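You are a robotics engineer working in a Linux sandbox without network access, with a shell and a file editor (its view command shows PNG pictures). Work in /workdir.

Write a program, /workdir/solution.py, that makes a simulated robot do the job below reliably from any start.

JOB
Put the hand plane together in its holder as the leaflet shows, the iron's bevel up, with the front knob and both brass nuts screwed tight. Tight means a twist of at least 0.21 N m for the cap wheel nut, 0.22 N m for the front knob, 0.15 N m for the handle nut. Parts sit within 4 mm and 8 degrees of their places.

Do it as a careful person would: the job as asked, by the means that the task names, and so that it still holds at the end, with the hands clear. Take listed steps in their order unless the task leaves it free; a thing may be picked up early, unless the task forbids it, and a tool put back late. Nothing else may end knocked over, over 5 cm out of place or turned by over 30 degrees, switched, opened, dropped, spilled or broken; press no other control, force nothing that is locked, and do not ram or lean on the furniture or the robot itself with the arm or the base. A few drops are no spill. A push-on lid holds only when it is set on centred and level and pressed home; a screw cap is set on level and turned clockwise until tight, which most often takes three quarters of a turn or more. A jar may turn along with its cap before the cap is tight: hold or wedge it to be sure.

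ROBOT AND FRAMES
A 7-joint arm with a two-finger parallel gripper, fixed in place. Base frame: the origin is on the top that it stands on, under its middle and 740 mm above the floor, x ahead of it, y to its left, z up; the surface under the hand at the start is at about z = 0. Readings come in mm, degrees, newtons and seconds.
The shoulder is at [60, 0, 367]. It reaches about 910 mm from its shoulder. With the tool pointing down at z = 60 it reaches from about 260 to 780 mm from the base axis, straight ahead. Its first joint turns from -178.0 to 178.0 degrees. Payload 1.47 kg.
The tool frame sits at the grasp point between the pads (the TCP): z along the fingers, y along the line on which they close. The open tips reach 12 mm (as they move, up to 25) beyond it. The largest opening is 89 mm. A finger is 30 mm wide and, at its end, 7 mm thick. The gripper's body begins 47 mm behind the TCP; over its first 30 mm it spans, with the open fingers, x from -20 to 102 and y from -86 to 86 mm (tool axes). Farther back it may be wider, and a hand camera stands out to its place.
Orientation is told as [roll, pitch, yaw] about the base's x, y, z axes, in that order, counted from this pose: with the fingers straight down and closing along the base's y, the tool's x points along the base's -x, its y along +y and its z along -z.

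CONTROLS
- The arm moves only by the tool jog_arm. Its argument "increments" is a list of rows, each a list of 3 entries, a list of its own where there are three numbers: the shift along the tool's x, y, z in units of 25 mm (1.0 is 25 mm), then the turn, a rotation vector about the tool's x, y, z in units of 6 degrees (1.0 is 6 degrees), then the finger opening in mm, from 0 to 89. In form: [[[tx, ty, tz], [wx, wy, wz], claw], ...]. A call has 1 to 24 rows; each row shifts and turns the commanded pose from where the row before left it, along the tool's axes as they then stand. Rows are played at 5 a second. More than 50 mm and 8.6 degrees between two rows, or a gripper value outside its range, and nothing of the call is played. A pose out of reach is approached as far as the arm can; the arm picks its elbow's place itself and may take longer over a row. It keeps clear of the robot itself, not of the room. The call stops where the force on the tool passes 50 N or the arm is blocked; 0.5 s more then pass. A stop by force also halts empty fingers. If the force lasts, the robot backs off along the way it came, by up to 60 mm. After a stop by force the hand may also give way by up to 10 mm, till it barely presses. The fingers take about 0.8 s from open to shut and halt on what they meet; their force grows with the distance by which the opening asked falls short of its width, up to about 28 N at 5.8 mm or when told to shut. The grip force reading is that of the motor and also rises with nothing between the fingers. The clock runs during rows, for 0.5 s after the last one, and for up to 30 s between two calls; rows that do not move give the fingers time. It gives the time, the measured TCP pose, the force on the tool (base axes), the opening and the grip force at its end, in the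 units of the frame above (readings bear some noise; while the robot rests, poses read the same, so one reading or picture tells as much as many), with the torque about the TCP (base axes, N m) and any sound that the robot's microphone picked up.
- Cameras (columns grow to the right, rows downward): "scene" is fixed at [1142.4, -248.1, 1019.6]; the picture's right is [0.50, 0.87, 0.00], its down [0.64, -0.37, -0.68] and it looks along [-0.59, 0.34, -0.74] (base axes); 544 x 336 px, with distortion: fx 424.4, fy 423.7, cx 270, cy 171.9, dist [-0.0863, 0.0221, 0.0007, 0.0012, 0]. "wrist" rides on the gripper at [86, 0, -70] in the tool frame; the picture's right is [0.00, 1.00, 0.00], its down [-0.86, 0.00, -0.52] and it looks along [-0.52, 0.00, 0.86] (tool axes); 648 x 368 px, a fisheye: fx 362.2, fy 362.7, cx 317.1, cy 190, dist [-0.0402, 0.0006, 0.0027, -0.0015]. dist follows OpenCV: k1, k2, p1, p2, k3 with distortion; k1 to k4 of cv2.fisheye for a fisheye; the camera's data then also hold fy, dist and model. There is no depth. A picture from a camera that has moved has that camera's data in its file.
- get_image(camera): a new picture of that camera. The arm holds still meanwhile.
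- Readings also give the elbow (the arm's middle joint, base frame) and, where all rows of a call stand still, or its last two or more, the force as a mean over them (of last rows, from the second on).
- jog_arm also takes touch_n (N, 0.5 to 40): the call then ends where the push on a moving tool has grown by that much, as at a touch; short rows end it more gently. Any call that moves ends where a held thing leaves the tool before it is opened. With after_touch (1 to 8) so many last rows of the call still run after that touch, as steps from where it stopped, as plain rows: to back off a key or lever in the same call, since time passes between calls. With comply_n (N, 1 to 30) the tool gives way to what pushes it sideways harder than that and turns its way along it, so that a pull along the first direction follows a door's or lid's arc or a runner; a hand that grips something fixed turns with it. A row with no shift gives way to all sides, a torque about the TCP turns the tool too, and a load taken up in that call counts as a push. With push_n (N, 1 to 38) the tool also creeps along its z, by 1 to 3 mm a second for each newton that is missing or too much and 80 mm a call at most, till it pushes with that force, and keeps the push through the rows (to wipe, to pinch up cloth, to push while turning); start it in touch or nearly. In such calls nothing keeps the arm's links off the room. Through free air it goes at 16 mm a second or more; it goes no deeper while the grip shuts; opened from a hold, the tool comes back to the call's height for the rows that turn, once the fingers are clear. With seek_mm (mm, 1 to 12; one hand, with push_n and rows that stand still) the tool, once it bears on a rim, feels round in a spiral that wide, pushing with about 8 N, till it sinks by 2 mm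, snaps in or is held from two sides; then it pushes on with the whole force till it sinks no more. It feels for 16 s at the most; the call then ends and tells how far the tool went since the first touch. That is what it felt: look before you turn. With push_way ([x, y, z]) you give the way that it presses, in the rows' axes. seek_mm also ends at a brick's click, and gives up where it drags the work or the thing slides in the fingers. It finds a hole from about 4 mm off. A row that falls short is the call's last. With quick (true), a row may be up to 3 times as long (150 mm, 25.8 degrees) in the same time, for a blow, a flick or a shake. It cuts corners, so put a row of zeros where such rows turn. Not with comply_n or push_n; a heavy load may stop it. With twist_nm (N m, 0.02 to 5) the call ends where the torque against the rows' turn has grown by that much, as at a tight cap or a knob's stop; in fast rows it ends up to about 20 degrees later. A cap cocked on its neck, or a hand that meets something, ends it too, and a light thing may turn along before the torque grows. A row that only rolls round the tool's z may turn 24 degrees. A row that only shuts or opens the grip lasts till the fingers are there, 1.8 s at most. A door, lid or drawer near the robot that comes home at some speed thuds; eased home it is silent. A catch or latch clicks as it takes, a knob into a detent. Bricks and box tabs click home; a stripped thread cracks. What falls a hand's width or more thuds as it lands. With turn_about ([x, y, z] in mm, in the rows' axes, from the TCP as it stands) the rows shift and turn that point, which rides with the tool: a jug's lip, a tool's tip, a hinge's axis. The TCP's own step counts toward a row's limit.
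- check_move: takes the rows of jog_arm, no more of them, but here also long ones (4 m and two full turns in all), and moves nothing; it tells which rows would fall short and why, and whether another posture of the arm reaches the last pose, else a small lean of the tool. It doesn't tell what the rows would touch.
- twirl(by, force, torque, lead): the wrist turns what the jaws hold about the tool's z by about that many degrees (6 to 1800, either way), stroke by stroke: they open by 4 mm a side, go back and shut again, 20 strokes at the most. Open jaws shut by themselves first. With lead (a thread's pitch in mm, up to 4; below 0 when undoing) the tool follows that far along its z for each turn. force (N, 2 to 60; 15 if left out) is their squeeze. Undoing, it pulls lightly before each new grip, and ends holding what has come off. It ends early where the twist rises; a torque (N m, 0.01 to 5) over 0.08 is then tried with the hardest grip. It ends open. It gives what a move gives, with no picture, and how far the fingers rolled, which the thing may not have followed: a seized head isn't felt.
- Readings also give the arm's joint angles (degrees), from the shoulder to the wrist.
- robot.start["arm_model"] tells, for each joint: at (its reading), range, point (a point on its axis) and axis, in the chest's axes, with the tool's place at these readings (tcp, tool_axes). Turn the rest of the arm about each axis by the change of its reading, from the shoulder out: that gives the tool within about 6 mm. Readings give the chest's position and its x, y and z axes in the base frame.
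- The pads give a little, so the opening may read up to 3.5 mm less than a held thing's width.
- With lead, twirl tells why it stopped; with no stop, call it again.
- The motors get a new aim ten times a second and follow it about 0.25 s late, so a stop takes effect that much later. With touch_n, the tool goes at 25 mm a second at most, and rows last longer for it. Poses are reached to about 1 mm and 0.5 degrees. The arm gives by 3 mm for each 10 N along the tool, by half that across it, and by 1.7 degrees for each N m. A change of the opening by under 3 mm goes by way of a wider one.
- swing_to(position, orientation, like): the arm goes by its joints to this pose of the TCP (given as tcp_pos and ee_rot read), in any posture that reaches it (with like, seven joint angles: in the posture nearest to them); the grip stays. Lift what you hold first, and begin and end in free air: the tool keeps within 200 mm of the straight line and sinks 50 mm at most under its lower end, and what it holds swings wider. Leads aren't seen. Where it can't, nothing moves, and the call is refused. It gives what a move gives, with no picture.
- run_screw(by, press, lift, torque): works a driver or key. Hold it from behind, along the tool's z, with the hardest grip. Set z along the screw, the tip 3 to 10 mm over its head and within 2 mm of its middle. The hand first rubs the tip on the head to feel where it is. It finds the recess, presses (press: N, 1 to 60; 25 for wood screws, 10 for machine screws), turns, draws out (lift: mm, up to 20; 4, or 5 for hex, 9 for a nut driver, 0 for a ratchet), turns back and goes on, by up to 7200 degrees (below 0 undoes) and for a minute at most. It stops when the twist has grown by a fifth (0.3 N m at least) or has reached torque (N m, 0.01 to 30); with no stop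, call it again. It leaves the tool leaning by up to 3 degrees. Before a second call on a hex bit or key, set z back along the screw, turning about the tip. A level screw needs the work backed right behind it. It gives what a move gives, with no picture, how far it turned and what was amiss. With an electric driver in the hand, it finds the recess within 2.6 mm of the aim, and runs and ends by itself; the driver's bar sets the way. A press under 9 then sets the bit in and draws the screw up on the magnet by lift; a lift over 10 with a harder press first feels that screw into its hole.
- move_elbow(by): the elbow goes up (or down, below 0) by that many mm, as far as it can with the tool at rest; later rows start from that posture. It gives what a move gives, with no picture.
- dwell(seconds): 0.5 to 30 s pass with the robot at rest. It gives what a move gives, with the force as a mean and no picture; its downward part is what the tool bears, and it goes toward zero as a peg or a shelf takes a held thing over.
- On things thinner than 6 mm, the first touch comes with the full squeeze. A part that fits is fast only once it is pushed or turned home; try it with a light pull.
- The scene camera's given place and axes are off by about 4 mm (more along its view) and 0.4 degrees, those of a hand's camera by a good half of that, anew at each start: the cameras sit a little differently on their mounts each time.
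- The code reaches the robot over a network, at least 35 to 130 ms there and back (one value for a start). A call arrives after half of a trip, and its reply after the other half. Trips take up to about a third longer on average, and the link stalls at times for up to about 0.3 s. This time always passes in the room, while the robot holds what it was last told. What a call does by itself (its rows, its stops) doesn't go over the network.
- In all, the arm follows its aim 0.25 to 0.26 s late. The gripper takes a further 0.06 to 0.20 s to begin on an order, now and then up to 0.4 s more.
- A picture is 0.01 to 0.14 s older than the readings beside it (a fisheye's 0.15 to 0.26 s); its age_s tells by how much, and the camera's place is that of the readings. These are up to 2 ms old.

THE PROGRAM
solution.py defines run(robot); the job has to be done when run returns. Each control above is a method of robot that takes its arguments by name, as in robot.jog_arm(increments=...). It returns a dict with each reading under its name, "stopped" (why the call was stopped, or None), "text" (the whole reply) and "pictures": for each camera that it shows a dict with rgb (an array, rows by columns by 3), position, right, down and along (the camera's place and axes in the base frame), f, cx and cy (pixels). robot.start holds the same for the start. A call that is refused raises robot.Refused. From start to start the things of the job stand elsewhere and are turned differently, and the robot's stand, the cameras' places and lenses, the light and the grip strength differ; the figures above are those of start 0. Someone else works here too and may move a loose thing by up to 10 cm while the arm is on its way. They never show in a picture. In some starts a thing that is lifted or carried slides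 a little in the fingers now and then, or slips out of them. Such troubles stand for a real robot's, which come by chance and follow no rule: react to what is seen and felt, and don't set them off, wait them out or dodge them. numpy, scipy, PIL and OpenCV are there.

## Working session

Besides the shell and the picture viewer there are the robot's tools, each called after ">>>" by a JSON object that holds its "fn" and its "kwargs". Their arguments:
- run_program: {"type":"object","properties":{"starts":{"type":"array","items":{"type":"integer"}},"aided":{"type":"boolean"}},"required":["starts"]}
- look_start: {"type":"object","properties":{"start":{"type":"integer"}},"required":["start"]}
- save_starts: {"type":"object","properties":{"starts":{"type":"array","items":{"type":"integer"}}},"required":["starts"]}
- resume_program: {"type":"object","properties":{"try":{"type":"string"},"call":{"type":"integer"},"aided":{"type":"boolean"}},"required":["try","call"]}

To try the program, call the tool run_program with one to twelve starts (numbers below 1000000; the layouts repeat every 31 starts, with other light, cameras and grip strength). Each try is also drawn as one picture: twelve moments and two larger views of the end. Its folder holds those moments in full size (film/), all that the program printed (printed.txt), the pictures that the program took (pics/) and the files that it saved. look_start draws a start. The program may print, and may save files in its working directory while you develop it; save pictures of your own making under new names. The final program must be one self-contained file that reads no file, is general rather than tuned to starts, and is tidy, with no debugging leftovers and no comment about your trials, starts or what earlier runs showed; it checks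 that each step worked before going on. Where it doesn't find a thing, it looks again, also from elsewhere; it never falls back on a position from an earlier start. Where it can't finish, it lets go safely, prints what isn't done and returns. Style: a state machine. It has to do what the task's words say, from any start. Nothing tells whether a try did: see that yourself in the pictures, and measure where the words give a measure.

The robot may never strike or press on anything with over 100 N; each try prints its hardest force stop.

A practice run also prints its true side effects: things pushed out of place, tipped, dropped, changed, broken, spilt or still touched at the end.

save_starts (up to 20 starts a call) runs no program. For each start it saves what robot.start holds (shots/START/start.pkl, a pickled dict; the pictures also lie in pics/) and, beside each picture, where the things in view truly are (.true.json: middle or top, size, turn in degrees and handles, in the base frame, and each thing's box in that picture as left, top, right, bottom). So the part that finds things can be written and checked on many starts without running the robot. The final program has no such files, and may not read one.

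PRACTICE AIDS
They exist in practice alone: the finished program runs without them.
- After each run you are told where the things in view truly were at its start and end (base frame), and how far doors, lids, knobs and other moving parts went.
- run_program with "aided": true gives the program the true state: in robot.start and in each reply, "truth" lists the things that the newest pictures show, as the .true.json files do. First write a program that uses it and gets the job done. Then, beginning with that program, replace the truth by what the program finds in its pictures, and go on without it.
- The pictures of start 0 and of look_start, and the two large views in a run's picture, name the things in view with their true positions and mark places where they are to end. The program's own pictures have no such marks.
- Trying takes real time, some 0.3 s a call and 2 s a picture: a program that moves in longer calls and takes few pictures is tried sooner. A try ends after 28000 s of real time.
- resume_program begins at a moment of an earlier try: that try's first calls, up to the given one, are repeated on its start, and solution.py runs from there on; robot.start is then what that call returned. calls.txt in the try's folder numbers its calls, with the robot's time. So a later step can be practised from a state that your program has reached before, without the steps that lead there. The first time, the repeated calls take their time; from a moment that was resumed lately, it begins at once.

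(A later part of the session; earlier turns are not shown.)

```bash
cd /workdir/dev; cat m3_vision.py
```

```text
# ---------------------------------------------------------------- seeing

NOMINAL_MOUNT = np.array([[0, -0.8558, -0.5173, 85.7], [1, 0, 0, 0], [0, -0.5173, 0.8558, -70.3], [0, 0, 0, 1]])


class View:
    """One picture with its camera. Tints are log colour ratios relative to the bench mat."""

    def __init__(self, picture, tool=None, mount=None, opening=None):
        self.lens, self.tool, self.opening = picture, tool, opening
        self.rgb = picture["rgb"].astype(np.float32)
        self.size = np.array(self.rgb.shape[1::-1])
        if tool is None:
            self.pose = frame(picture["position"])
            self.pose[:3, :3] = np.array([picture["right"], picture["down"], picture["along"]]).T
        else:
            self.pose = tool @ mount
        log = np.log(cv2.GaussianBlur(self.rgb, (0, 0), 0.7) + 8)
        tint = np.dstack([log[..., 0] - log[..., 1], log[..., 2] - log[..., 1], log[..., 1]])
        teal = (tint[..., 0] < -0.12) & (tint[..., 1] > tint[..., 0]) & (tint[..., 2] > 3.7)
        self.tint = tint - (np.median(tint[teal], axis=0) if teal.sum() > 500 else np.float32([-0.4, 0, 4.8]))
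        self.solid = np.clip(np.maximum(self.tint[..., 0] / 0.36, -self.tint[..., 1] / 0.5), 0, 1)

    def project(self, points, pose=None):
        local = apply(inv(self.pose if pose is None else pose), points)
        k, z = self.lens["dist"], local[..., 2]
        if self.lens["model"] == "fisheye":
            radius = np.maximum(norm(local[..., :2]), 1e-9)
            angle = np.minimum(np.arctan2(radius, z), 1.45)
            flat = local[..., :2] * (angle * np.polyval([*k[3::-1], 1], angle ** 2) / radius)[..., None]
        else:
            flat = local[..., :2] / np.maximum(z, 1.0)[..., None]
            flat = flat * np.polyval([k[1], k[0], 1], np.minimum(norm(flat), 1.2) ** 2)[..., None]
        return flat * (self.lens["f"], self.lens["fy"]) + (self.lens["cx"], self.lens["cy"])

    def onto(self, pixels, z):
        """Where the rays through these pixels meet the level z."""
        flat = (np.asarray(pixels, float) - (self.lens["cx"], self.lens["cy"])) / (self.lens["f"], self.lens["fy"])
        seen, k = np.maximum(norm(flat), 1e-9), self.lens["dist"]
        fisheye = self.lens["model"] == "fisheye"
        true = seen
        for _ in range(6):
            true = seen / np.polyval([*k[3::-1], 1] if fisheye else [k[1], k[0], 1], true ** 2)
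        flat = flat * ((np.tan(true) if fisheye else true) / seen)[..., None]
        rays = np.concatenate([flat, np.ones_like(flat[..., :1])], -1) @ self.pose[:3, :3].T
        return self.pose[:3, 3] + rays * ((z - self.pose[2, 3]) / np.minimum(rays[..., 2], -1e-3))[..., None]

    def inside(self, pixels, margin=2):
        return np.all((pixels > margin) & (pixels < self.size - 1 - margin), axis=-1)

    def hull(self, points):
        """The indices of the points that make up a convex piece's outline, or None if it is behind."""
        local = apply(inv(self.pose), points)
        if local[:, 2].max() < 5:
            return None
        flat = local[:, :2] / np.maximum(local[:, 2:], 5)
        return cv2.convexHull((flat * 400).astype(np.float32), returnPoints=False).ravel()

    def mask(self, pieces, pose=np.eye(4), grow=0):
        """The pixels that convex pieces cover."""
        out = np.zeros(self.rgb.shape[:2], np.uint8)
        for piece in pieces:
            points = apply(pose, piece)
            order = self.hull(points)
            if order is not None:
                rim = np.linspace(points[order], points[np.roll(order, -1)], 1 if len(order) > 10 else 12,
                                  endpoint=False, axis=1).reshape(-1, 3)
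                cv2.fillPoly(out, [np.round(self.project(rim) * 8).astype(np.int32)], 1, shift=3)
        return cv2.dilate(out, np.ones((2 * grow + 1,) * 2, np.uint8)) if grow else out

    def fingers(self):
        if self.tool is None:
            return np.zeros(self.rgb.shape[:2], np.uint8)
        tip, side = tip_reach(self.opening), self.opening / 2
        finger = [block((-15, side, tip - 20), (15, side + 7, tip)),
                  block((-16, side, tip - 70), (16, side + 15, tip - 14))]
        return self.mask(finger + [piece * (1, -1, 1) for piece in finger], self.tool, grow=2)


def sample(image, pixels):
    flat = np.asarray(pixels, np.float32).reshape(-1, pixels.shape[-2], 2)
    out = cv2.remap(image, flat[..., 0], flat[..., 1], cv2.INTER_LINEAR, borderMode=cv2.BORDER_REPLICATE)
    return out.reshape(pixels.shape[:-1] + image.shape[2:])


def match_plan(views, z, patches, around, reach, yaws, cell=4.0):
    """The level pose near `around` at which rectangles show what they should, and its score."""
    steps = np.arange(-reach - 250, reach + 251, cell)
    grid = np.dstack([*np.meshgrid(steps + around[0], steps + around[1]), np.full((len(steps),) * 2, z)])
    sums, count = {"mat": 0.0, "solid": 0.0, "dark": 0.0, "wood": 0.0}, 1e-3
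    for view in views:
        pixels = view.project(grid)
        seen = view.inside(pixels) & (sample(view.fingers(), pixels) == 0)
        solid, tint = sample(view.solid, pixels), sample(view.tint, pixels)
        for name, value in (("mat", solid < 0.5), ("solid", solid >= 0.5), ("dark", tint[..., 2] < -0.55),
                            ("wood", (tint[..., 0] > 0.27) & (tint[..., 2] > -0.55))):
            sums[name] = sums[name] + value * seen
        count = count + seen
    half = int(250 / cell)
    local = np.dstack(np.meshgrid(*[np.arange(-half, half + 1) * cell] * 2))
    best = (-1.0, None)
    for yaw in yaws:
        turned, total = local @ frame(yaw=yaw)[:2, :2], 0.0
        for name, rectangles in patches:
            kernel = np.any([np.all((turned >= low) & (turned <= high), -1) for low, high in rectangles], 0)
            total = total + cv2.matchTemplate(np.float32(sums[name] / count), np.float32(kernel / kernel.sum()),
                                              cv2.TM_CCORR) / len(patches)
        row, column = np.unravel_index(total.argmax(), total.shape)
        if total[row, column] > best[0]:
            best = (total[row, column], frame((*grid[row + half, column + half, :2], 0), yaw))
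    return best[1], best[0]


HOLDER_PLAN = [("dark", [((-138, -20), (138, 20))]),
               ("wood", [((-160, 36), (160, 52)), ((-160, -52), (160, -36))]),
               ("wood", [((149, -50), (163, 50)), ((-163, -50), (-149, 50))]),
               ("mat", [((-170, 60), (170, 70)), ((-170, -70), (170, -60))]),
               ("mat", [((172, -55), (184, 55)), ((-184, -55), (-172, 55))])]
LEAFLET_PLAN = [("solid", [((-208, 2), (208, 14))]), ("mat", [((-208, -14), (208, -2))]),
                ("solid", [((-208, 2), (-185, 10)), ((185, 2), (208, 10))]),
                ("mat", [((-240, -6), (-214, 8)), ((214, -6), (240, 8))])]
BOARD = [block((-166, -54, 0), (166, 54, 6))] + [block((x - 10, -30, 6), (x + 10, 30, 14)) for x in (-156, 156)]
PLANE = [block((-146, -32, 6), (146, 32, 21)),
         prism([(-92, 20), (-55, 41), (-25, 44), (2, 37), (31, 20)], 32), lathe([(3, 17), (3, ROD_TOP)], ROD)]
STAND = [block((-135, -130, 66), (135, 210, 100)), lathe([(112, 0), (112, 66)]),
         lathe([(66, 100), (66, 420)], SHOULDER[0])]
LEAFLET = [np.array([(x, y, z) for x in (-LEAFLET_WIDTH / 2, LEAFLET_WIDTH / 2)
                     for y, z in ((0, 0), (LEAFLET_DEPTH, 0), (135, LEAFLET_HEIGHT))])]


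def outline(view, pieces, marks, pose, hidden, spacing=3.0):
    """Points on a thing's visible outline and marks: (in its frame, outward normals, on the outline?)."""
    points, ahead, outer = [], [], []
    for index, piece in enumerate(list(pieces) + list(marks)):
        world = apply(pose, piece)
        order = view.hull(world)
        if order is None:
            continue
        loop = piece[np.r_[order, order[0]]]
        pixels = view.project(apply(pose, loop))
        along = np.r_[0, np.cumsum(norm(np.diff(pixels, axis=0)))]
        at = np.arange(0.3, along[-1], spacing if index < len(pieces) else 1.5)
        here, there = (np.stack([np.interp(at + d, along, c, period=along[-1]) for c in loop.T], -1) for d in (-0.2, 0.2))
        points.append((here + there) / 2)
        ahead.append(there)
        outer.append(np.full(len(at), index < len(pieces)))
    if not points:
        return np.zeros((0, 3)), np.zeros((0, 2)), np.zeros(0, bool)
    points, ahead, outer = np.vstack(points), np.vstack(ahead), np.concatenate(outer)
    pixels = view.project(apply(pose, points))
    tangent = view.project(apply(pose, ahead)) - pixels
    normals = tangent[:, ::-1] * (1, -1) / np.maximum(norm(tangent), 1e-9)[:, None]
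    keep = view.inside(pixels, 4) & (sample(hidden, pixels) == 0)
    keep &= ~outer | (sample(view.mask(pieces, pose).astype(np.float32), pixels + 2.0 * normals) < 0.3)
    if (~outer).any():
        eye = apply(inv(pose), view.pose[:3, 3]) - points[~outer]
        path = points[~outer][:, None] + (eye / norm(eye)[:, None])[:, None] * np.arange(2, 40, 1.5)[:, None]
        for piece in pieces:
            planes = ConvexHull(piece).equations
            keep[~outer] &= (path @ planes[:, :3].T + planes[:, 3]).max(-1).min(-1) > -0.3
    return points[keep], normals[keep], outer[keep]


def edge_profiles(view, pixels, normals, outer, reach, on_mat):
    """How much each step along each normal looks like the thing's edge."""
    steps = np.arange(-reach - 0.5, reach + 0.6, 0.5)
    line = pixels[:, None] + steps[:, None] * normals[:, None]
    sideways = normals[:, None, ::-1] * (1, -1)
    colour = sum(sample(view.rgb, line + d * sideways) for d in (-1, 0, 1)) / 3
    change = colour[:, 2:] - colour[:, :-2]
    strength = norm(change - 0.6 * change.mean(-1, keepdims=True)) / (colour[:, 1:-1].mean(-1).mean(-1)[:, None] + 30)
    if on_mat:
        drop = (sample(view.solid, line - 2 * normals[:, None]) - sample(view.solid, line + 2 * normals[:, None]))
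        strength[outer] *= np.clip(drop[outer, 1:-1] * 1.5, 0.05, 1)
    return steps[1:-1], strength


def fit_edges(views, pieces, marks, pose, spread, reaches=(6, 3, 2), on_mat=True, carried=False, hidden=None,
              prior=None):
    """Refines a pose on the edges in the views. Returns it with the share of edges that agree.

    `spread` is the expected error of the prior pose along and about its own axes. A carried
    thing's pose is in the tool's frame.
    """
    spread, prior = np.asarray(spread, float), pose if prior is None else prior
    free = spread > 0
    hidden = hidden or [view.fingers() for view in views]
    share = 0.0

    def posed(x):
        six = np.zeros(6)
        six[free] = x
        return prior @ twist(six)

    for reach in reaches:
        found = []
        for view, covered in zip(views, hidden):
            base = view.tool if carried else np.eye(4)
            points, normals, outer = outline(view, pieces, marks, base @ pose, covered)
            if len(points) < 8:
                continue
            pixels = view.project(apply(base @ pose, points))
            steps, strength = edge_profiles(view, pixels, normals, outer, reach, on_mat)
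            peak = (strength * np.exp(-0.5 * (steps / reach) ** 2)).argmax(1).clip(1, len(steps) - 2)
            a, b, c = (strength[np.arange(len(peak)), peak + d] for d in (-1, 0, 1))
            offset = steps[peak] + 0.25 * np.clip((c - a) / np.maximum(2 * b - a - c, 1e-6), -2, 2)
            weight = np.clip(b / 0.05, 0, 1) * (b >= 0.95 * np.maximum(a, c))
            found.append((view, base, points, normals, pixels + offset[:, None] * normals, outer, weight))
        if not found:
            return pose, 0.0

        def misfit(x):
            return np.concatenate([((v.project(apply(base @ posed(x), p)) - seen) * n).sum(1)
                                   for v, base, p, n, seen, _, _ in found])

        outer, weights = (np.concatenate([f[i] for f in found]) for i in (-2, -1))
        x = robust_fit(misfit, untwist(inv(prior) @ pose)[free], spread[free], weights / 2,
                       (reach / 2, reach / 3, reach / 4, reach / 4))
        pose = posed(x)
        agree = (np.abs(misfit(x)) < 1.0) & (weights > 0.4)
        share = float(np.mean([agree[kind].mean() for kind in (outer, ~outer) if kind.sum() >= 4]))
    return pose, share


ON_BENCH = (20, 20, 0, 0, 0, 30)
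TINTS = {ADJUSTER: (0.5, -0.35), IRON: (0.45, -0.03), CAP: (1.5, -0.05), WHEEL_NUT: (0.5, -0.5),
         LEVER: (0.5, -0.45), KNOB: (1.15, -0.35), HANDLE: (1.15, -0.35), HANDLE_NUT: (0.5, -0.5)}


def covered(view, world):
    """The pixels that show the hand, the fixed things, or what lies beyond the bench."""
    out = view.fingers() | view.mask(STAND, grow=3) | view.mask(BOARD + PLANE, world.plane, grow=3)
    if world.leaflet is not None:
        out |= view.mask(LEAFLET, world.leaflet, grow=5)
    for part in world.fitted:
        out |= view.mask(part.pieces, world.plane @ part.seat, grow=3)
    coarse = np.dstack(np.meshgrid(*[np.arange(2, n, 4) for n in view.size]))
    local = apply(inv(world.holder), view.onto(coarse, 0))
    off = (np.abs(local[..., 0]) > SIDE_WALLS - 20) | (local[..., 1] > BACK_WALL - 15) | (local[..., 1] < BENCH_FRONT + 15)
    return out | cv2.resize(off.astype(np.uint8), tuple(view.size), interpolation=cv2.INTER_NEAREST)


def blobs(view, hidden):
    """Patches that are not mat: (mask, middle pixel, area in square mm, tint)."""
    solid = cv2.morphologyEx(np.uint8(view.solid > 0.5), cv2.MORPH_CLOSE, np.ones((3, 3), np.uint8)) & (1 - hidden)
    count, labels, stats, middles = cv2.connectedComponentsWithStats(solid)
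    out = []
    for i in range(1, count):
        scale = norm(view.onto(middles[i], 10) - view.pose[:3, 3]) / view.lens["f"]
        if stats[i, 4] >= 25 and 90 < stats[i, 4] * scale ** 2 < 14000:
            mask = labels == i
            out.append((mask, middles[i], stats[i, 4] * scale ** 2, np.median(view.tint[mask], axis=0)[:2]))
    return out


def overlap(view, part, pose, blob, hidden):
    """How well a part at a pose explains a blob, and where the middle of its visible share lies."""
    model = view.mask(part.pieces, pose) & (1 - hidden)
    moments = cv2.moments(model, True)
    if moments["m00"] < 5:
        return 0.0, None
    both = np.count_nonzero(model[blob])
    return (both / (moments["m00"] + np.count_nonzero(blob) - both),
            np.array([moments["m10"], moments["m01"]]) / moments["m00"])


def sightings(view, world, parts):
    """Each way in which a blob may be one of the parts: (score, part, pose), the best first."""
    hidden, out = covered(view, world), []
    for (blob, middle, area, tint), part in itertools.product(blobs(view, hidden), parts):
        off_tint = norm((tint - TINTS[part]) / (1 + 0.8 * TINTS[part][0], 1))
        faces = np.prod(part.high - part.low) / (part.high - part.low)
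        if off_tint > 0.42 or not 0.2 * faces.min() < area < 1.6 * faces.max():
            continue
        z = world.height_of(part, view.onto(middle, 10))
        centre, tries = view.onto(middle, z + part.middle[2]), []
        for yaw in [0] if part.round else range(0, 360, 15):
            pose = frame((*centre[:2], z), yaw) @ frame(-part.middle * (1, 1, 0))
            seen = overlap(view, part, pose, blob, hidden)[1]
            if seen is not None:
                pose[:3, 3] += centre - view.onto(seen, z + part.middle[2])
                tries.append((overlap(view, part, pose, blob, hidden)[0], pose))
        tries.sort(key=lambda t: -t[0])
        if not tries or tries[0][0] < 0.45:
            continue
        others = [t for t in tries if abs(wrap(heading(t[1]) - heading(tries[0][1]))) > 100]
        for _, pose in tries[:1] + others[:1]:
            pose, share = fit_edges([view], part.pieces, part.marks, pose, bench_spread(part), hidden=[hidden])
            whole = view.mask(part.pieces, pose)
            visible = np.count_nonzero(whole & (1 - hidden)) / max(np.count_nonzero(whole), 1)
            visible *= np.mean(view.inside(view.project(apply(pose, part.cloud)), 0))
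            score = (0.6 * overlap(view, part, pose, blob, hidden)[0] + 0.4 * share) * min(1.0, 0.3 + 0.8 * visible)
            out.append((score - 0.6 * max(off_tint - 0.15, 0), part, pose))
    return sorted(out, key=lambda s: -s[0])


def bench_spread(part):
    return ON_BENCH[:5] + (0,) if part.round else ON_BENCH


def find_screw(view, point, reach):
    """The pixel of the holder's screw near a point, or None."""
    steps = np.arange(-reach - 7, reach + 7.01, 0.2)
    grid = point + np.dstack([*np.meshgrid(steps, steps), np.zeros((len(steps),) * 2)])
    pixels = view.project(grid)
    if not view.inside(pixels[::10, ::10], -8).all() or sample(view.fingers(), pixels).mean() > 0.02:
        return None
    colour = sample(view.rgb, pixels) + 4
    grey = colour[..., 2] / colour[..., 0]
    head, patch = cv2.GaussianBlur(grey, (0, 0), 7), cv2.GaussianBlur(grey, (0, 0), 3)
    rim = np.max([np.roll(patch, np.round(d[:2]).astype(int), (0, 1)) for d in ring((0, 0, 0), 26, n=8)], 0)
    response = (head - rim)[35:-35, 35:-35]
    if response.max() < 0.06:
        return None
    row, column = np.unravel_index(response.argmax(), response.shape)
    centre = grid[row + 35, column + 35]
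    warmth = colour[..., 0] - colour[..., 2] * np.median(1 / grey[norm(grid - centre) < 2.0])
    for _ in range(3):
        radius = norm(grid - centre)
        around = warmth[(radius > 4.6) & (radius < 6)]
        weight = np.clip(1.2 - 1.4 * warmth / max(np.median(around), 1), 0, 1) * (radius < 5)
        if weight.sum() < 1:
            return None
        centre = np.tensordot(weight, grid, 2) / weight.sum()
    clean = np.percentile(around, 5) > 0.6 * np.median(around) and 18 < weight.sum() * 0.04 < 48
    return view.project(centre) if clean else None


def calibrate(views, holder, mount, reach):
    """Fits the holder's place and the camera's seat on the hand to the screws in the views."""
    seen = [(view, screw, find_screw(view, apply(holder, screw), reach)) for view in views for screw in SCREWS]
    seen = [s for s in seen if s[2] is not None]
    if len(seen) < 4:
        return holder, mount, 0

    def unpack(x):
        return holder @ frame((x[0], x[1], 0), x[2]), NOMINAL_MOUNT @ twist(x[3:])

    def misfit(x):
        place, seat = unpack(x)
        return np.concatenate([view.project(apply(place, screw), view.tool @ seat) - pixel
                               for view, screw, pixel in seen])

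    x = robust_fit(misfit, np.r_[0, 0, 0, untwist(inv(NOMINAL_MOUNT) @ mount)],
                   np.array([20, 20, 10, 2, 2, 3, 0.25, 0.25, 0.25]), 3.0, (20, 10, 5, 3, 2, 1.5, 1, 1))
    found, mount = unpack(x)
    for view in views:
        view.pose = view.tool @ mount
    return found, mount, int(np.sum(norm(misfit(x).reshape(-1, 2)) < 1))


def stud_contrast(views, plane):
    """How much brighter the tops of the studs are than the body beside them."""
    found = []
    for view, (x, z) in itertools.product(views, [(FRONT_PIN, 25), (CAP_STUD, 49.5), (REAR_PIN, 28)]):
        top, beside = (view.project(apply(plane, ring((x, 0, z - 1), r, n=12))) for r in (1.2, 9))
        if view.inside(beside).all() and not sample(view.fingers(), beside).any():
            found.append(np.median(sample(view.tint, top)[:, 2]) - np.median(sample(view.tint, beside)[:, 2]))
    return np.mean(found) if found else 0.0
```

```bash
cd /workdir/dev; cat m4_plan.py m5_arm.py
```

```text
# ---------------------------------------------------------------- planning

class Chain:
    """The arm's kinematics, from the model that the robot gives."""

    def __init__(self, start):
        model = start["arm_model"]
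        chest = np.array(start["chest position"])
        self.at, self.range = np.array(model["at"]), np.array(model["range"])
        self.points, self.axes = np.array(model["point"]) + chest, np.array(model["axis"])
        self.axes /= norm(self.axes)[:, None]
        self.tool = frame(np.array(model["tcp"]) + chest)
        self.tool[:3, :3] = Rotation.from_matrix(np.array(model["tool_axes"]).T).as_matrix()

    def forward(self, q):
        """The tool's pose, and a point on each joint's axis with its direction."""
        turn, shift, points, axes = np.eye(3), np.zeros(3), [], []
        for point, axis, angle in zip(self.points, self.axes, np.radians(q - self.at)):
            points.append(turn @ point + shift)
            axes.append(turn @ axis)
            turn = turn @ cv2.Rodrigues(axis * angle)[0]
            shift = points[-1] - turn @ point
        pose = frame(shift)
        pose[:3, :3] = turn
        return pose @ self.tool, np.array(points), np.array(axes)

    def solve(self, tool, seed=None):
        """Joint angles with the elbow up and some room to each limit, or None."""
        if norm(apply(tool, (0, 0, -247)) - SHOULDER) > 722:
            return None
        if seed is None:
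            wrist = apply(tool, (0, 0, -247)) - SHOULDER
            way = np.degrees(np.arctan2(wrist[1], wrist[0]))
            far = norm(wrist[:2])
            q = np.array([way, np.interp(far, [200, 700], [0, 65]), 0, np.interp(far, [200, 700], [160, 55]),
                          0, 35, wrap(way - split_turn(tool)[1] - 180)])
        else:
            q = np.array(seed, float)
        for _ in range(40):
            pose, points, axes = self.forward(q)
            turn = cv2.Rodrigues(tool[:3, :3] @ pose[:3, :3].T)[0].ravel()
            error = np.r_[tool[:3, 3] - pose[:3, 3], 200 * turn]
            if norm(error) < 0.5:
                break
            jacobian = np.vstack([np.cross(axes, pose[:3, 3] - points).T, 200 * axes.T])
            gain = jacobian.T @ np.linalg.inv(jacobian @ jacobian.T + 30 * np.eye(6))
            relax = -0.3 * np.radians(q) * [0, 0, 1, 0, 0.1, 0, 0] * min(1.0, norm(error) / 20)
            step = np.degrees(gain @ error + relax - gain @ (jacobian @ relax))
            q = q + step * min(1.0, 20 / np.abs(step).max())
        else:
            return None
        if seed is None:
            q[6] = wrap(q[6])
        roomy = np.all((q > self.range[:, 0] + 9) & (q < self.range[:, 1] - 9))
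        return q if roomy and q[3] > 36 else None

    def forearm(self, q):
        """Points along the links from the elbow to the flange."""
        points = self.forward(q)[1]
        return np.vstack([np.linspace(points[3], points[4], 6), np.linspace(points[4], points[6], 4)])


PALM = np.vstack([box_points((-27, -53, -80), (27, 53, -42), 10), box_points((-37, -53, -150), (37, 53, -80)),
                  box_points((-57, -21, -115), (-35, 21, -75), 10), box_points((75, -14, -100), (108, 14, -61), 10),
                  np.linspace((38, 0, -124), (80, 0, -90), 7)])


def hand_points(opening):
    tip, side = tip_reach(opening), opening / 2
    knuckle = np.array([0, np.interp(opening, [10, 89], [57, 88]), np.interp(opening, [10, 60, 89], [-38, -52, -68])])
    finger = np.vstack([box_points((-15, side, tip - 15), (15, side + 7, tip), 6),
                        box_points((-15, side, tip - 48), (15, side + 13, tip - 15), 8),
                        *(np.linspace((x, side + 13, tip - 38), knuckle + (x, 0, 0), 6) for x in (-8, 8)),
                        np.linspace(knuckle, (0, 50, -88), 4)])
    return np.vstack([finger, finger * [1, -1, 1], PALM])


class World:
    """What is known of the bench, and the free room that it leaves."""

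    def __init__(self, chain):
        self.chain = chain
        self.holder = self.plane = self.leaflet = self.rest = None
        self.loose = {}
        self.fitted = []

    def height_of(self, part, point):
        """The height of what a part near this point lies on."""
        resting = part is IRON and (self.rest is None or norm((point - self.rest[:3, 3])[:2]) < 45)
        return REST_HEIGHT if resting else 0.0

    def room_distance(self, points):
        """The distance of each point from the robot's stand, the walls and the leaflet."""
        found = [box_distance(points, (-135, -130, 60), (135, 210, 100)),
                 post_distance(points, (0, 0), 112, 70), post_distance(points, SHOULDER[:2], 66, 420),
                 post_distance(points, (-100, 165), 45, 2000)]
        if self.holder is not None:
            local = apply(inv(self.holder), points)
            found += [BACK_WALL - local[:, 1], SIDE_WALLS - np.abs(local[:, 0])]
        if self.leaflet is not None:
            local = apply(inv(self.leaflet), points)
            lean = np.radians(LEAFLET_LEAN)
            found.append(np.maximum(
                box_distance(local, (-LEAFLET_WIDTH / 2, 0, 0), (LEAFLET_WIDTH / 2, LEAFLET_DEPTH, LEAFLET_HEIGHT)),
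                local[:, 2] * np.sin(lean) - local[:, 1] * np.cos(lean)))
        return np.min(found, axis=0)

    def clearance(self, points, without=None):
        """The least distance of the points from anything but the bench top and one part."""
        least = self.room_distance(points).min()
        points = points[points[:, 2] < 200]
        if len(points) == 0:
            return least
        found = [part.distance(pose, points) for part, pose in self.loose.items() if part is not without]
        if self.rest is not None and without is not IRON:
            found.append(box_distance(apply(inv(self.rest), points), (-40, -18, 0), (40, 18, REST_HEIGHT)))
        if self.plane is not None:
            local = apply(inv(self.plane), points)
            found += [box_distance(local, (-166, -55, 0), (166, 55, 15)),
                      box_distance(local, (-146, -32, 0), (146, 32, 36)),
                      box_distance(local, (-70, -32, 0), (15, 32, 50)),
                      post_distance(local, (ROD, 0), 3, ROD_TOP)]
            found += [part.distance(part.seat, local) for part in self.fitted]
        return min([least] + [d.min() for d in found])

    def free(self, tool, q, cloud, margin, without=None):
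        points = apply(tool, cloud)
        links = self.chain.forearm(q)
        return (points[:, 2].min() > min(margin, 0.0) - 0.5 and self.clearance(points, without) > margin
                and self.clearance(links) > 58 and links[:, 2].min() > 100)

    def posture(self, tool, cloud, margin, without=None):
        """The joint angles at a pose if the arm reaches it and stands free there, else None."""
        if self.clearance(apply(tool, cloud), without) <= margin:
            return None
        q = self.chain.solve(tool)
        return q if q is not None and self.free(tool, q, cloud, margin, without) else None

    def route(self, start, q, goal, cloud):
        """The poses of a free way from `start` to `goal`, or None."""
        q_goal = self.chain.solve(goal)
        if q_goal is None:
            return None
        a, b = start[:3, 3], goal[:3, 3]
        turn = wrap(split_turn(goal)[1] - split_turn(start)[1])
        expected = (q_goal[0] + q_goal[2] - q[0] - q[2]) - (q_goal[6] - q[6])
        turn += 360 * round((expected - turn) / 360)
        ends = [self.clearance(apply(pose, cloud)) for pose in (start, goal)]
        between = (a[:2] + b[:2]) / 2 - SHOULDER[:2]
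        detours = [[], [SHOULDER[:2] + between / max(norm(between), 1) * 420]]
        if self.holder is not None:
            xa, xb = (apply(inv(self.holder), p)[0] for p in (a, b))
            detours += [[apply(self.holder, (x, y, 0))[:2] for x in xs]
                        for y in (-40, -180) for xs in ([xa], [xb], [xa, xb], [0])]
        below = max(pose[2, 3] - apply(pose, cloud)[:, 2].min() for pose in (start, goal))
        tries = [[a, b]]
        for height in (below + 75, below + 160, below + 220, below + 300):
            z = max(height, min(a[2], b[2]))
            tries += [[a, np.r_[a[:2], max(z, a[2])], *(np.r_[xy, z] for xy in via), np.r_[b[:2], max(z, b[2])], b]
                      for via in detours]
        for corners in tries:
            poses = interpolate(start, goal, corners, turn)
            if self.follows(poses, q, cloud, (a, b), ends):
                return poses
        return None

    def follows(self, poses, q, cloud, ends, end_clearances):
        """Whether the arm gets through these poses; the margin shrinks towards tight ends."""
        margins = [min([20.0] + [0.7 * c - 1 + 0.15 * norm(pose[:3, 3] - p)
                                 for p, c in zip(ends, end_clearances)]) for pose in poses]
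        if any(self.clearance(apply(pose, cloud)) <= m for pose, m in zip(poses, margins)):
            return False
        misses = 0
        for i, (pose, margin) in enumerate(zip(poses, margins)):
            solved = self.chain.solve(pose, q)
            if solved is None and misses == i and i < 4:
                misses += 1
                continue
            if solved is None or not self.free(pose, solved, cloud, margin):
                return False
            q = solved
        return True


def interpolate(start, goal, corners, turn, step=22.0, step_turn=4.0):
    """Poses along the corners; the hand turns on all legs but an upright first and last one."""
    (lean_a, yaw), (lean_b, _) = split_turn(start), split_turn(goal)
    legs = list(zip(corners, corners[1:]))
    shares = np.array([norm((b - a)[:2]) + 1e-3 * (len(legs) == 1 or 0 < i < len(legs) - 1)
                       for i, (a, b) in enumerate(legs)])
    done = np.r_[0, np.cumsum(shares)] / shares.sum()
    swing = abs(turn) + norm(lean_b - lean_a)
    poses = []
    for (a, b), s0, s1 in zip(legs, done, done[1:]):
        n = int(np.ceil(max(norm(b - a) / step, swing * (s1 - s0) / step_turn) / 2)) * 2
        for u in np.arange(1, n + 1) / max(n, 1):
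            s = s0 + (s1 - s0) * u
            poses.append(tool_pose(a + (b - a) * u, yaw + turn * s, lean_a + (lean_b - lean_a) * s))
    return poses or [goal]


def hover_over(tool, height):
    """The pose from which the hand comes in to a grasp."""
    way = np.array([0, 0, 1.0]) - tool[:3, 2]
    return moved_to(tool, tool[:3, 3] + way / norm(way) * height)


def can_pick(world, part, pose, grasp):
    """Whether the hand gets to a grasp, with the fingers open, and away again."""
    tool, cloud = pose @ grasp.tool, hand_points(grasp.opening)
    if world.clearance(apply(tool, hand_points(grasp.width)), part) < 2:
        return False
    return all(world.posture(hover_over(tool, h), cloud, margin, part) is not None
               for h, margin in ((0, 3), (30, 4), (70, 8)))


# ---------------------------------------------------------------- moving

class Arm:
    """The arm and its hand; `aim` is the pose that it was last told to take."""

    def __init__(self, robot):
        self.robot, self.now, self.mount = robot, robot.start, NOMINAL_MOUNT
        self.aim, self.claw = self.tool, 89.0

    @property
    def tool(self):
        return frame(self.now["tcp_pos"], *self.now["ee_rot"][::-1]) @ DOWN

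    @property
    def joints(self):
        return np.array(self.now["joint angles"], float)

    @property
    def width(self):
        return self.now["gripper_width"]

    def call(self, control, **arguments):
        """Runs a control after which the arm holds the pose that it has reached."""
        self.now = getattr(self.robot, control)(**arguments)
        self.aim = self.tool
        return self.now["stopped"]

    def play(self, poses, still=0, **options):
        """Goes through the poses, with a pause at each sharp corner. Returns why it stopped, or None."""
        steps, last, before = [], self.aim, np.zeros(3)
        for pose in poses:
            shift = pose[:3, 3] - last[:3, 3]
            if min(norm(shift), norm(before)) > 12 and shift @ before < 0.7 * norm(shift) * norm(before):
                steps.append(np.zeros(6))
            steps.append(untwist(inv(last) @ pose))
            last, before = pose, shift
        rows = [[(s[:3] / 25).tolist(), (s[3:] / 6).tolist(), float(self.claw)] for s in steps + [np.zeros(6)] * still]
        for first in range(0, len(rows), 24):
            if self.call("jog_arm", increments=rows[first:first + 24], **options):
                return self.now["stopped"]
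        self.aim = last
        return None

    def line(self, goal, step=25.0, still=0, **options):
        """Goes straight to a pose in rows no longer than `step`."""
        shift, turn = goal[:3, 3] - self.aim[:3, 3], untwist(inv(self.aim) @ goal)[3:]
        n = int(max(1, np.ceil(norm(shift) / step), np.ceil(norm(turn) / 6)))
        poses = [moved_to(self.aim @ twist(np.r_[0, 0, 0, turn * u]), self.aim[:3, 3] + shift * u)
                 for u in np.arange(1, n + 1) / n]
        return self.play(poses, still, **options)

    def settle(self, goal, within=(0.4, 0.4, 0.8), tries=6):
        """Corrects the aim by the readings until the tool is that near to a pose."""
        for _ in range(tries):
            error = untwist(inv(self.tool) @ goal)
            if np.all(np.abs(error[:3]) <= within) and norm(error[3:]) < 0.3:
                break
            self.aim = moved_to(self.tool, self.tool[:3, 3] + 0.2 * (goal[:3, 3] - self.tool[:3, 3]))
            self.line(goal, still=1)
        self.aim = goal

    def grip(self, opening, still=1):
        self.claw = opening
        self.play([], still)

    def weigh(self):
        """The mean force on the tool at rest."""
        self.play([], 3)
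        return np.array(self.now["mean force"], float)

    def look(self):
        picture = self.robot.get_image(camera="wrist")["pictures"]["wrist"]
        return View(picture, self.tool, self.mount, self.width)


def camera_pose(target, yaw, elevation, distance):
    """The tool's pose at which the wrist camera looks down at a point from that angle and distance."""
    tool = frame(yaw=yaw, pitch=elevation - 58.85) @ DOWN
    camera = tool @ NOMINAL_MOUNT
    return moved_to(tool, np.asarray(target) - camera[:3, 2] * distance - camera[:3, 3])
```

```bash
cd /workdir/dev; cat m6_job.py m9_debug.py
```

```text
# ---------------------------------------------------------------- the job

SETBACKS_PER_PART = 6
SEARCH_OFFSETS = np.vstack([np.zeros((2, 3)), ring((0, 0, 0), 1.2, n=4), ring((0, 0, 0), 2.2, n=8)])


class Job:
    """The state machine. Each state is a method that returns the next state, or raises Trouble."""

    def __init__(self, robot):
        self.robot, self.arm, self.world = robot, Arm(robot), World(Chain(robot.start))
        self.views, self.setbacks = [], 0
        self.grasp = self.held = self.bias = self.goal = None

    @property
    def part(self):
        return PARTS[len(self.world.fitted)]

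    def run(self, state):
        while state:
            try:
                state = state()
            except (Trouble, self.robot.Refused) as trouble:
                print(f"{self.part.name}: {trouble}")
                self.setbacks += 1
                state = self.recover if self.setbacks <= SETBACKS_PER_PART else None

    # -- ways and views

    def cloud(self):
        """Points on the hand and on what it holds, in the tool's frame."""
        points = hand_points(self.arm.width)
        return points if self.held is None else np.vstack([points, apply(self.held, self.part.cloud)])

    def travel(self, goal, opening=None):
        """Goes to a pose by a free way. Returns False if there is none."""
        arm = self.arm
        if abs(arm.joints[2]) > 20 and self.world.clearance(apply(arm.tool, self.cloud())) > 10:
            arm.call("move_elbow", by=200)
        cloud = self.cloud() if opening is None else np.vstack([self.cloud(), hand_points(opening)])
        way = self.world.route(arm.tool, arm.joints, goal, cloud)
        if way is None:
            return False
        arm.aim, arm.claw = arm.tool, arm.claw if opening is None else opening
        if arm.play(way[1::2] or way, still=2):
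            raise Trouble(f"the arm was stopped on its way: {arm.now['stopped']}")
        return True

    def look_at(self, target, yaws, elevations, distances):
        """A picture of a point from the first of these places that the arm gets to, in a list."""
        for distance, elevation, yaw in itertools.product(distances, elevations, yaws):
            pose = camera_pose(target, yaw, elevation, distance)
            if self.world.posture(pose, hand_points(89), 20) is not None and self.travel(pose, 89):
                return [self.arm.look()]
        return []

    def look_down(self, target, distances, turn=0):
        way = np.degrees(np.arctan2(target[1], target[0] - SHOULDER[0]))
        return self.look_at(target, way + turn + np.array([0, 40, -40, 90, -90]), (75, 60, 90, 50), distances)

    def take_stock(self, views, least):
        """Notes where the loose parts are in these views. Returns those that were seen."""
        world, found = self.world, {}
        wanted = [part for part in PARTS if part not in world.fitted]
        seen = sorted((s for view in views for s in sightings(view, world, wanted)), key=lambda s: -s[0])
        for score, part, pose in seen:
            if (part not in found and score > (least if part is self.part else max(least, 0.7 * (part in world.loose)))
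                    and all(norm((pose - other)[:2, 3]) > 22 for other in found.values())):
                found[part] = pose
        note("stock", *["%s %.2f%s" % (p.name, k, "" if p in found and found[p] is q else "-") for k, p, q in seen if k > 0.5][:14])
        world.loose.update(found)
        if IRON in found and world.rest is None:
            world.rest = raised(found[IRON], -REST_HEIGHT)
        return found

    # -- finding things

    def find_holder(self):
        arm, world = self.arm, self.world
        here = arm.tool[:3, 3]
        way = np.degrees(np.arctan2(here[1], here[0] - SHOULDER[0]))
        arm.line(moved_to(arm.tool, (*here[:2], max(here[2], 350))), 45)
        views = [View(self.robot.get_image(camera="scene")["pictures"]["scene"])]
        for turn in (np.clip(way, -15, 30), -35, 50):
            self.travel(tool_pose(apply(frame((SHOULDER[0], 0, 0), turn), (330, 0, 380)), turn))
            views.append(arm.look())
            holder, score = match_plan(views, 12, HOLDER_PLAN, (450, 50), 420, range(0, 180, 3))
            note("holder", score)
            if score > 0.75:
                break
        else:
            raise Trouble("the holder is not to be seen")
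        holder = match_plan(views, 12, HOLDER_PLAN, holder[:2, 3], 24, heading(holder) + np.arange(-4, 4.1), 2.0)[0]
        if apply(inv(holder), (0, 0, 0))[1] > 0:
            holder = holder @ frame(yaw=180)
        world.holder = world.plane = holder
        world.leaflet, score = match_plan(views, 0, LEAFLET_PLAN, apply(holder, (-30, 110, 0)), 160,
                                          heading(holder) + np.arange(-14, 15, 2))
        note("leaflet", score, untwist(inv(holder) @ world.leaflet))
        self.views = views[1:]
        return self.survey

    def survey(self):
        """Looks over the whole bench, from other sides too while a part is missing."""
        world, views, self.views = self.world, self.views, []
        missing = set(PARTS) - set(world.fitted)
        for turn, y, distances in ((0, -90, (400, 450)), (-60, -200, (330, 400)), (60, 20, (330, 400))):
            targets = [apply(world.holder, (x, y, 0)) for x in (-290, 0, 290)]
            for target in sorted(targets, key=lambda t: norm(t - self.arm.tool[:3, 3])):
                views += self.look_down(target, distances, turn)
            if not missing - set(self.take_stock(views, 0.6)):
                break
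        if self.part not in world.loose:
            raise Trouble("it is not to be seen")
        return self.calibrate if self.arm.mount is NOMINAL_MOUNT else self.approach

    def calibrate(self):
        """Measures the holder's place and the camera's seat on the hand."""
        arm, world, views = self.arm, self.world, []
        for x, turn, elevations, distances in ((0, 90, (75, 65), (310,)), (-125, 90, (60, 70), (190, 230)),
                                               (-125, 0, (65, 75), (190, 230)), (125, 0, (75, 65), (260, 290)),
                                               (125, 90, (60, 70), (260, 290)), (125, 180, (65, 75), (260, 290)),
                                               (-125, 180, (75, 65), (190, 230))):
            yaws = heading(world.holder) + turn + np.array([0, 25, -25])
            views += self.look_at(apply(world.holder, (x, 0, 14)), yaws, elevations, distances)
        holder, mount = world.holder, arm.mount
        for reach in (10, 4, 2):
            holder, mount, count = calibrate(views, holder, mount, reach)
        note("calibrated", len(views), count, untwist(inv(NOMINAL_MOUNT) @ mount), holder[:2, 3], heading(holder))
        if count < 10:
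            raise Trouble("the holder's screws are not to be seen")
        world.holder, arm.mount = holder, mount
        note("studs", stud_contrast(views, holder), stud_contrast(views, holder @ frame(yaw=180)))
        world.plane = max((holder, holder @ frame(yaw=180)), key=lambda plane: stud_contrast(views, plane))
        return self.approach

    def search(self):
        """Looks for the part round the place where it was last."""
        world = self.world
        last = world.loose.get(self.part, self.arm.tool)
        for turn in (0, 70):
            if self.part in self.take_stock(self.look_down((*last[:2, 3], 0), (300, 360, 420), turn), 0.62):
                return self.approach
        world.loose.pop(self.part, None)
        return self.survey

    # -- taking a part

    def choose_grasp(self, pose):
        part, yaw = self.part, split_turn(self.arm.tool)[1]
        for grasps in (part.grasps, part.fetches):
            for grasp in sorted(grasps, key=lambda g: g.cost + abs(wrap(heading(pose) + g.yaw - yaw)) / 400):
                if can_pick(self.world, part, pose, grasp):
                    yield grasp

    def approach(self):
        """Goes over the part and sees how it lies."""
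        arm, world, part = self.arm, self.world, self.part
        if part not in world.loose:
            return self.survey
        pose = world.loose[part]
        for grasp in itertools.islice(self.choose_grasp(pose), 8):
            if any(self.travel(hover_over(pose @ grasp.tool, h), grasp.opening) for h in (100, 70)):
                break
        else:
            raise Trouble("the hand does not get to it")
        self.grasp = grasp
        note("grasp", grasp in part.grasps, grasp.yaw, grasp.lean, np.round(grasp.tips, 1))
        view = arm.look()
        if part not in self.take_stock([view], 0.5):
            return self.search
        seen = world.loose[part] = self.locate(view, pose if part.round else world.loose[part], world.loose[part])
        change = inv(pose) @ seen
        if norm(change[:2, 3]) > 12 or abs(heading(change)) > 12:
            return self.approach
        return self.pick

    def locate(self, view, turned_as, near):
        """The part's pose on the bench, close to a guess."""
        part = self.part
        pose, share = fit_edges([view], part.pieces, part.marks, moved_to(turned_as, near[:3, 3]), bench_spread(part),
                                (4, 3, 2))
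        note("located", pose[:2, 3], heading(pose), share)
        show(view, part, pose)
        if share < 0.35:
            raise Trouble("it does not lie where it was seen")
        return pose

    def pick(self):
        arm, world, part, grasp = self.arm, self.world, self.part, self.grasp
        pose = world.loose[part]
        arm.line(hover_over(pose @ grasp.tool, 45), still=2)
        pose = world.loose[part] = self.locate(arm.look(), pose, pose)
        tool = pose @ grasp.tool
        if arm.line(hover_over(tool, 2), 8, touch_n=4):
            raise Trouble("the fingers met something on the way to it")
        arm.line(tool, still=1)
        arm.settle(tool, (0.6, 1.0, 0.5))
        arm.grip(0, 2)
        note("gripped", arm.width, arm.now["grip_force"], arm.now["contact_force"], untwist(inv(tool) @ arm.tool))
        if abs(arm.width - grasp.width) > 3:
            arm.grip(grasp.opening)
            raise Trouble("the fingers did not close on it")
        self.held = twist(untwist(inv(arm.tool) @ pose @ grasp.tool) * (1, 0, 1, 0, 1, 0)) @ inv(grasp.tool)
        self.bias = np.eye(4)
        self.bias = inv(self.see_held()) @ self.held
        note("bias", untwist(self.bias))
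        del world.loose[part]
        if arm.line(hover_over(tool, 15), 5) or arm.line(hover_over(tool, 60), 15, still=2):
            raise Trouble("it was lost in lifting")
        note("lifted", arm.width, arm.now["mean force"])
        return self.carry if grasp in part.grasps else self.put_down

    def see_held(self):
        """The part's pose in the hand, as the camera sees it."""
        part, view = self.part, self.arm.look()
        pose, share = fit_edges([view], part.pieces, part.marks, self.held @ inv(self.bias), (3, 0.3, 3, 0.3, 5, 0.3),
                                (8, 4, 3, 2), carried=True, on_mat=False)
        note("in hand", untwist(inv(self.held) @ pose @ self.bias), share, self.arm.width)
        show(view, part, view.tool @ pose)
        return pose @ self.bias

    def check_hold(self):
        """Notes how the part has slid in the fingers. Returns whether it has."""
        if abs(self.arm.width - self.grasp.width) > 4:
            raise Trouble("it is no longer held as it was")
        seen = self.see_held()
        slid = norm(apply(seen, self.part.cloud) - apply(self.held, self.part.cloud)).max() > 1.2
        if slid:
            self.held = seen
        return slid

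    def free_places(self):
        """Poses on open mat from which the part can be taken for fitting, the nearest first."""
        world, part, here = self.world, self.part, self.arm.tool @ self.held
        spots = apply(world.holder, [(x, y, 0) for x in range(-330, 331, 30) for y in range(-360, -109, 25)])
        spots = [s for s in spots if 340 < norm(s[:2] - SHOULDER[:2]) < 600
                 and world.clearance(ring(s + (0, 0, 5), part.radius)) > 35 and world.clearance(s[None]) > 35]
        for spot in sorted(spots, key=lambda s: norm(s - here[:3, 3])):
            for turn in (0, 30, -30, 60, -60, 90, -90, 135, -135):
                pose = frame(spot, heading(here) + turn)
                if any(can_pick(world, part, pose, g) for g in part.grasps[:None if part.round else 1]):
                    yield pose

    def put_down(self):
        """Sets the part down where it can be taken afresh."""
        arm, world, part = self.arm, self.world, self.part
        for pose in itertools.islice(self.free_places(), 150):
            tool = pose @ inv(self.held)
            if (world.posture(raised(tool, 10), hand_points(self.grasp.opening), 5) is not None
                    and self.travel(raised(tool, 25))):
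                break
        else:
            raise Trouble("there is no room to set it down")
        if self.check_hold():
            tool = pose @ inv(self.held)
        arm.line(raised(tool, 8), 8)
        arm.line(raised(tool, -4), 2, touch_n=3)
        note("put down", untwist(inv(pose) @ arm.tool @ self.held))
        arm.grip(self.grasp.opening, 2)
        world.loose[part], self.held = pose, None
        arm.line(hover_over(arm.tool, 70), 15)
        return self.approach

    # -- fitting a part

    def seat_tool(self):
        """The tool's pose with the held part in its seat, or on the start of its thread."""
        part, seat = self.part, self.world.plane @ self.part.seat
        if not part.round:
            return seat @ inv(self.held)
        yaw = heading(self.world.holder) + 90 - split_turn(inv(self.held))[1]
        return frame(seat[:3, 3] + (0, 0, THREAD_LENGTH), yaw) @ inv(self.held)

    def carry(self):
        hover = raised(self.seat_tool(), self.part.entry + 10)
        while self.world.clearance(apply(hover, self.cloud())) < 10 and hover[2, 3] < 400:
            hover = raised(hover, 5)
        if not self.travel(hover):
            raise Trouble("there is no way to its seat")
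        return self.insert

    def lower(self, goal):
        """Lowers the held part until it bears. Returns how far over the goal it is then."""
        arm = self.arm
        for _ in range(8):
            before = arm.tool[2, 3]
            gap = before - goal[2, 3]
            if gap > 35:
                arm.line(raised(arm.aim, 20 - gap), 4, touch_n=6)
            else:
                arm.line(raised(arm.aim, -4 - gap), 2, touch_n=4)
            gap = arm.tool[2, 3] - goal[2, 3]
            note("lowered", apply(inv(self.world.plane), arm.tool[:3, 3]) - apply(inv(self.world.plane), goal[:3, 3]), arm.now["contact_force"])
            if gap < 1.2 or before - arm.tool[2, 3] < 0.8:
                break
        return gap

    def insert(self):
        """Lowers the part into its seat; where it catches, lifts it and tries a little aside."""
        arm, part = self.arm, self.part
        entry = part.entry - THREAD_LENGTH * part.round
        self.check_hold()
        for offset in SEARCH_OFFSETS:
            self.goal = frame(offset) @ self.seat_tool()
            start = raised(self.goal, entry + 2.5)
            arm.line(start, 8, still=1)
            arm.settle(start)
            gap = self.lower(self.goal)
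            slid = self.check_hold()
            if gap < 1.5 and not slid:
                return self.tighten if part.round else self.release
            arm.line(raised(arm.tool, max(start[2, 3] - arm.tool[2, 3], 0) + 4 * slid), 5)
        raise Trouble("it does not go into its seat")

    def tighten(self):
        """Screws the part down until the twist rises, then a little harder."""
        arm, part, turned = self.arm, self.part, 0.0
        self.held, axis = None, (self.world.plane @ part.seat)[:2, 3]
        while turned < 360 * (THREAD_LENGTH / THREAD_PITCH + 2):
            stopped = arm.call("twirl", by=1800, force=15, torque=1.2 * part.torque, lead=THREAD_PITCH)
            turned += arm.now["fingers rolled"]
            arm.claw = arm.width
            sunk = min(turned / 360 * THREAD_PITCH, THREAD_LENGTH)
            arm.settle(tool_pose((*axis, self.goal[2, 3] - sunk), split_turn(arm.tool)[1]))
            if stopped and "twist" in stopped:
                arm.call("twirl", by=40, force=15, torque=1.5 * part.torque, lead=THREAD_PITCH)
                note("turned", turned)
                return self.release
        raise Trouble("it does not get tight")

    def release(self):
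        arm, world, part = self.arm, self.world, self.part
        arm.grip(max(self.grasp.width + 10, arm.width), 2)
        self.held = None
        arm.line(raised(arm.tool, 60), 12, still=2)
        view, seat = arm.look(), world.plane @ part.seat
        pose, share = fit_edges([view], part.pieces, part.marks, seat, (2, 2, 1, 1, 1, 0 if part.round else 3), (4, 3, 2), on_mat=False)
        note("seated", untwist(inv(seat) @ pose), share)
        show(view, part, pose)
        world.fitted.append(part)
        self.setbacks = 0
        return self.approach if len(world.fitted) < len(PARTS) else None

    def recover(self):
        """Gets clear, sets down what is still held, and looks for the part again."""
        arm, world = self.arm, self.world
        arm.play([], 2)
        if self.held is not None and arm.width < 3:
            self.held = None
        arm.aim = arm.tool
        for _ in range(6):
            if world.clearance(apply(arm.tool, self.cloud())) > 15 and arm.tool[2, 3] > 70:
                break
            arm.line(raised(arm.tool, 25), 5, touch_n=10)
        if self.held is not None:
            return self.put_down
        return self.find_holder if self.arm.mount is NOMINAL_MOUNT else self.search


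def run(robot):
    job = Job(robot)
    job.run(job.find_holder)


# ================================================================ DEV ONLY
import pickle, io, base64, traceback, time, zlib
np.set_printoptions(suppress=True, precision=2, linewidth=200)
DBG = dict(calls=0, t=0, views=[], shows=[], truth={}, snaps={}, state='')
def note(*a):
    print('  ', *[('%.2f' % x if isinstance(x, (float, np.floating)) else x) for x in a])
def show(view, part, pose):
    DBG['shows'].append((getattr(view, 'index', -1), part.name, pose, DBG['state']))
def brief(o):
    skip = ('joint angles', 'elbow', 'chest', 'contact_force', 'grip_force', 'joints allow')
    return ' | '.join(l for l in o['text'].split('\n') if not l.startswith(skip))[:600]
class Spy:
    def __init__(s, r): s.r = r; s.start = r.start; s.Refused = r.Refused
    def __getattr__(s, n):
        def f(**k):
            DBG['calls'] += 1
            if n == 'twirl' and FAST:
                k['by'] = 100 if k['by'] > 100 else 6
                o = s.r.twirl(**k); o['stopped'] = 'twist (skipped)'; return o
            o = getattr(s.r, n)(**k)
            DBG['t'] = o.get('t', DBG['t'])
            for t in o.get('truth') or []: DBG['truth'][t['name']] = t
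            if n in ('twirl',) or 'push_n' in k or 'twist_nm' in k or 'sound' in o['text'] or 'hear' in o['text']: print('    #%d %s %s' % (DBG['calls'], n, {a: b for a, b in k.items() if a != 'increments'}), brief(o))
            elif o.get('stopped'): print('    #%d stopped' % DBG['calls'], o['stopped'][:50 if 'as was asked' in o['stopped'] else 300])
            if o.get('pictures') and n != 'get_image' and 0: print('pictures with', n)
            return o
        return f
_look = Arm.look
def look(self):
    v = _look(self); v.index = len(DBG['views'])
    DBG['views'].append(dict(picture=v.lens, tool=v.tool, opening=v.opening, state=DBG['state'], call=DBG['calls'], truth=dict(DBG['truth'])))
    if VERBOSE and DBG['truth'] and DBG.get('part') and not DBG['state'].startswith(('find_h','surv','calib')):
        t = DBG['truth'].get(DBG['part'])
        j = DBG.get('job')
        if t and j is not None and j.held is not None:
            P = v.tool @ j.held; c = apply(P, j.part.middle)
            print('      truth-held', np.round(np.array(t['centre']) - c, 1), 'yaw %.0f tilt %s/%.0f' % (wrap(t['yaw'] - heading(P)), t['tilt'], tilt_of(P)))
        elif t: print('      truth', t['name'], t['centre'], t['yaw'], t['tilt'], t['foot_top_z'])
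    return v
Arm.look = look
_OBJ = {p.name: p for p in PARTS}
for p in PARTS:
    for i, g in enumerate(p.grasps + p.fetches): _OBJ['%s/%d' % (p.name, i)] = g
_IDS = {id(o): k for k, o in _OBJ.items()}
class Pk(pickle.Pickler):
    def persistent_id(s, o): return _IDS.get(id(o))
class Un(pickle.Unpickler):
    def persistent_load(s, k): return _OBJ[k]
def snapshot(job, state):
    b = io.BytesIO()
    j = {k: v for k, v in vars(job).items() if k not in ('arm', 'world', 'robot', 'views') and not isinstance(v, View) and not callable(v)}
    Pk(b).dump(dict(state=state.__name__, job=j, world={k: v for k, v in vars(job.world).items() if k != 'chain'}, chain=vars(job.world.chain),
                    arm=dict(aim=job.arm.aim, claw=job.arm.claw, mount=job.arm.mount, now={k: v for k, v in job.arm.now.items() if k not in ('pictures', 'truth')})))
    DBG['snaps'][DBG['calls']] = b.getvalue()
class Halt(BaseException): pass
def watch(job):
    def wrapped(name):
        f = getattr(Job, name)
        def g(self):
            part = self.part.name if len(self.world.fitted) < 8 else '-'
            DBG['state'] = name + ' ' + part; DBG['part'] = part
            snapshot(self, g)
            print('[%d t=%.0f v%d] %s' % (DBG['calls'], DBG['t'], len(DBG['views']), DBG['state']))
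            if STOP and DBG['state'].startswith(STOP) and DBG['calls'] != DBG.get('first'): raise Halt()
            try: return f(self)
            except Trouble as e:
                print('   TROUBLE', e); DBG['troubles'] = DBG.get('troubles', 0) + 1
                if DBG['troubles'] >= MAXT: raise Halt()
                raise
        g.__name__ = name
        setattr(Job, name, g)
    for n in STATES:
        if hasattr(Job, n): wrapped(n)
STATES = 'find_holder survey calibrate search approach pick carry insert tighten release relay put_down verify recover finish inspect'.split()
def run(robot):
    spy = Spy(robot)
    for t in robot.start.get('truth') or []: DBG['truth'][t['name']] = t
    try:
        if RESUME:
            d = Un(io.BytesIO(zlib.decompress(base64.b64decode(RESUME[1])))).load(); DBG['calls'] = DBG['first'] = RESUME[0]
            spy.start = d['arm']['now']
            Chain.__init__ = lambda s, start: vars(s).update(d['chain'])
            job = Job(spy); vars(job).update(d['job']); vars(job.world).update(d['world']); vars(job.arm).update(d['arm'])
            first = d['state']
            if AT: DBG['calls'] = DBG['first'] = AT; job.arm.now = robot.start if 'tcp_pos' in robot.start else robot.dwell(seconds=0.5); job.arm.aim = job.arm.tool
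        else:
            job = Job(spy); first = 'find_holder'
        DBG['part'] = job.part.name if len(job.world.fitted) < 8 else None
        watch(job)
        DBG['job'] = job
        if EXPERIMENT: EXPERIMENT(job)
        else: job.run(getattr(job, first))
    except Halt:
        pass
    except Exception:
        print(traceback.format_exc()[-1500:])
    print('END calls', DBG['calls'], 't', DBG['t'], 'pictures', len(DBG['views']), 'cpu %.0f' % time.process_time())
    j = DBG.get('job')
    print('FITTED', len(j.world.fitted), 'troubles', DBG.get('troubles', 0))
    for v in DBG['views']:
        v['picture'] = dict(v['picture'], rgb=cv2.imencode('.png', v['picture']['rgb'])[1])
    pickle.dump(dict(views=DBG['views'], shows=DBG['shows'], snaps=DBG['snaps'], mount=j.arm.mount, plane=j.world.plane, holder=j.world.holder, leaflet=j.world.leaflet), open('dbg.pkl', 'wb'))
EXPERIMENT = None
```

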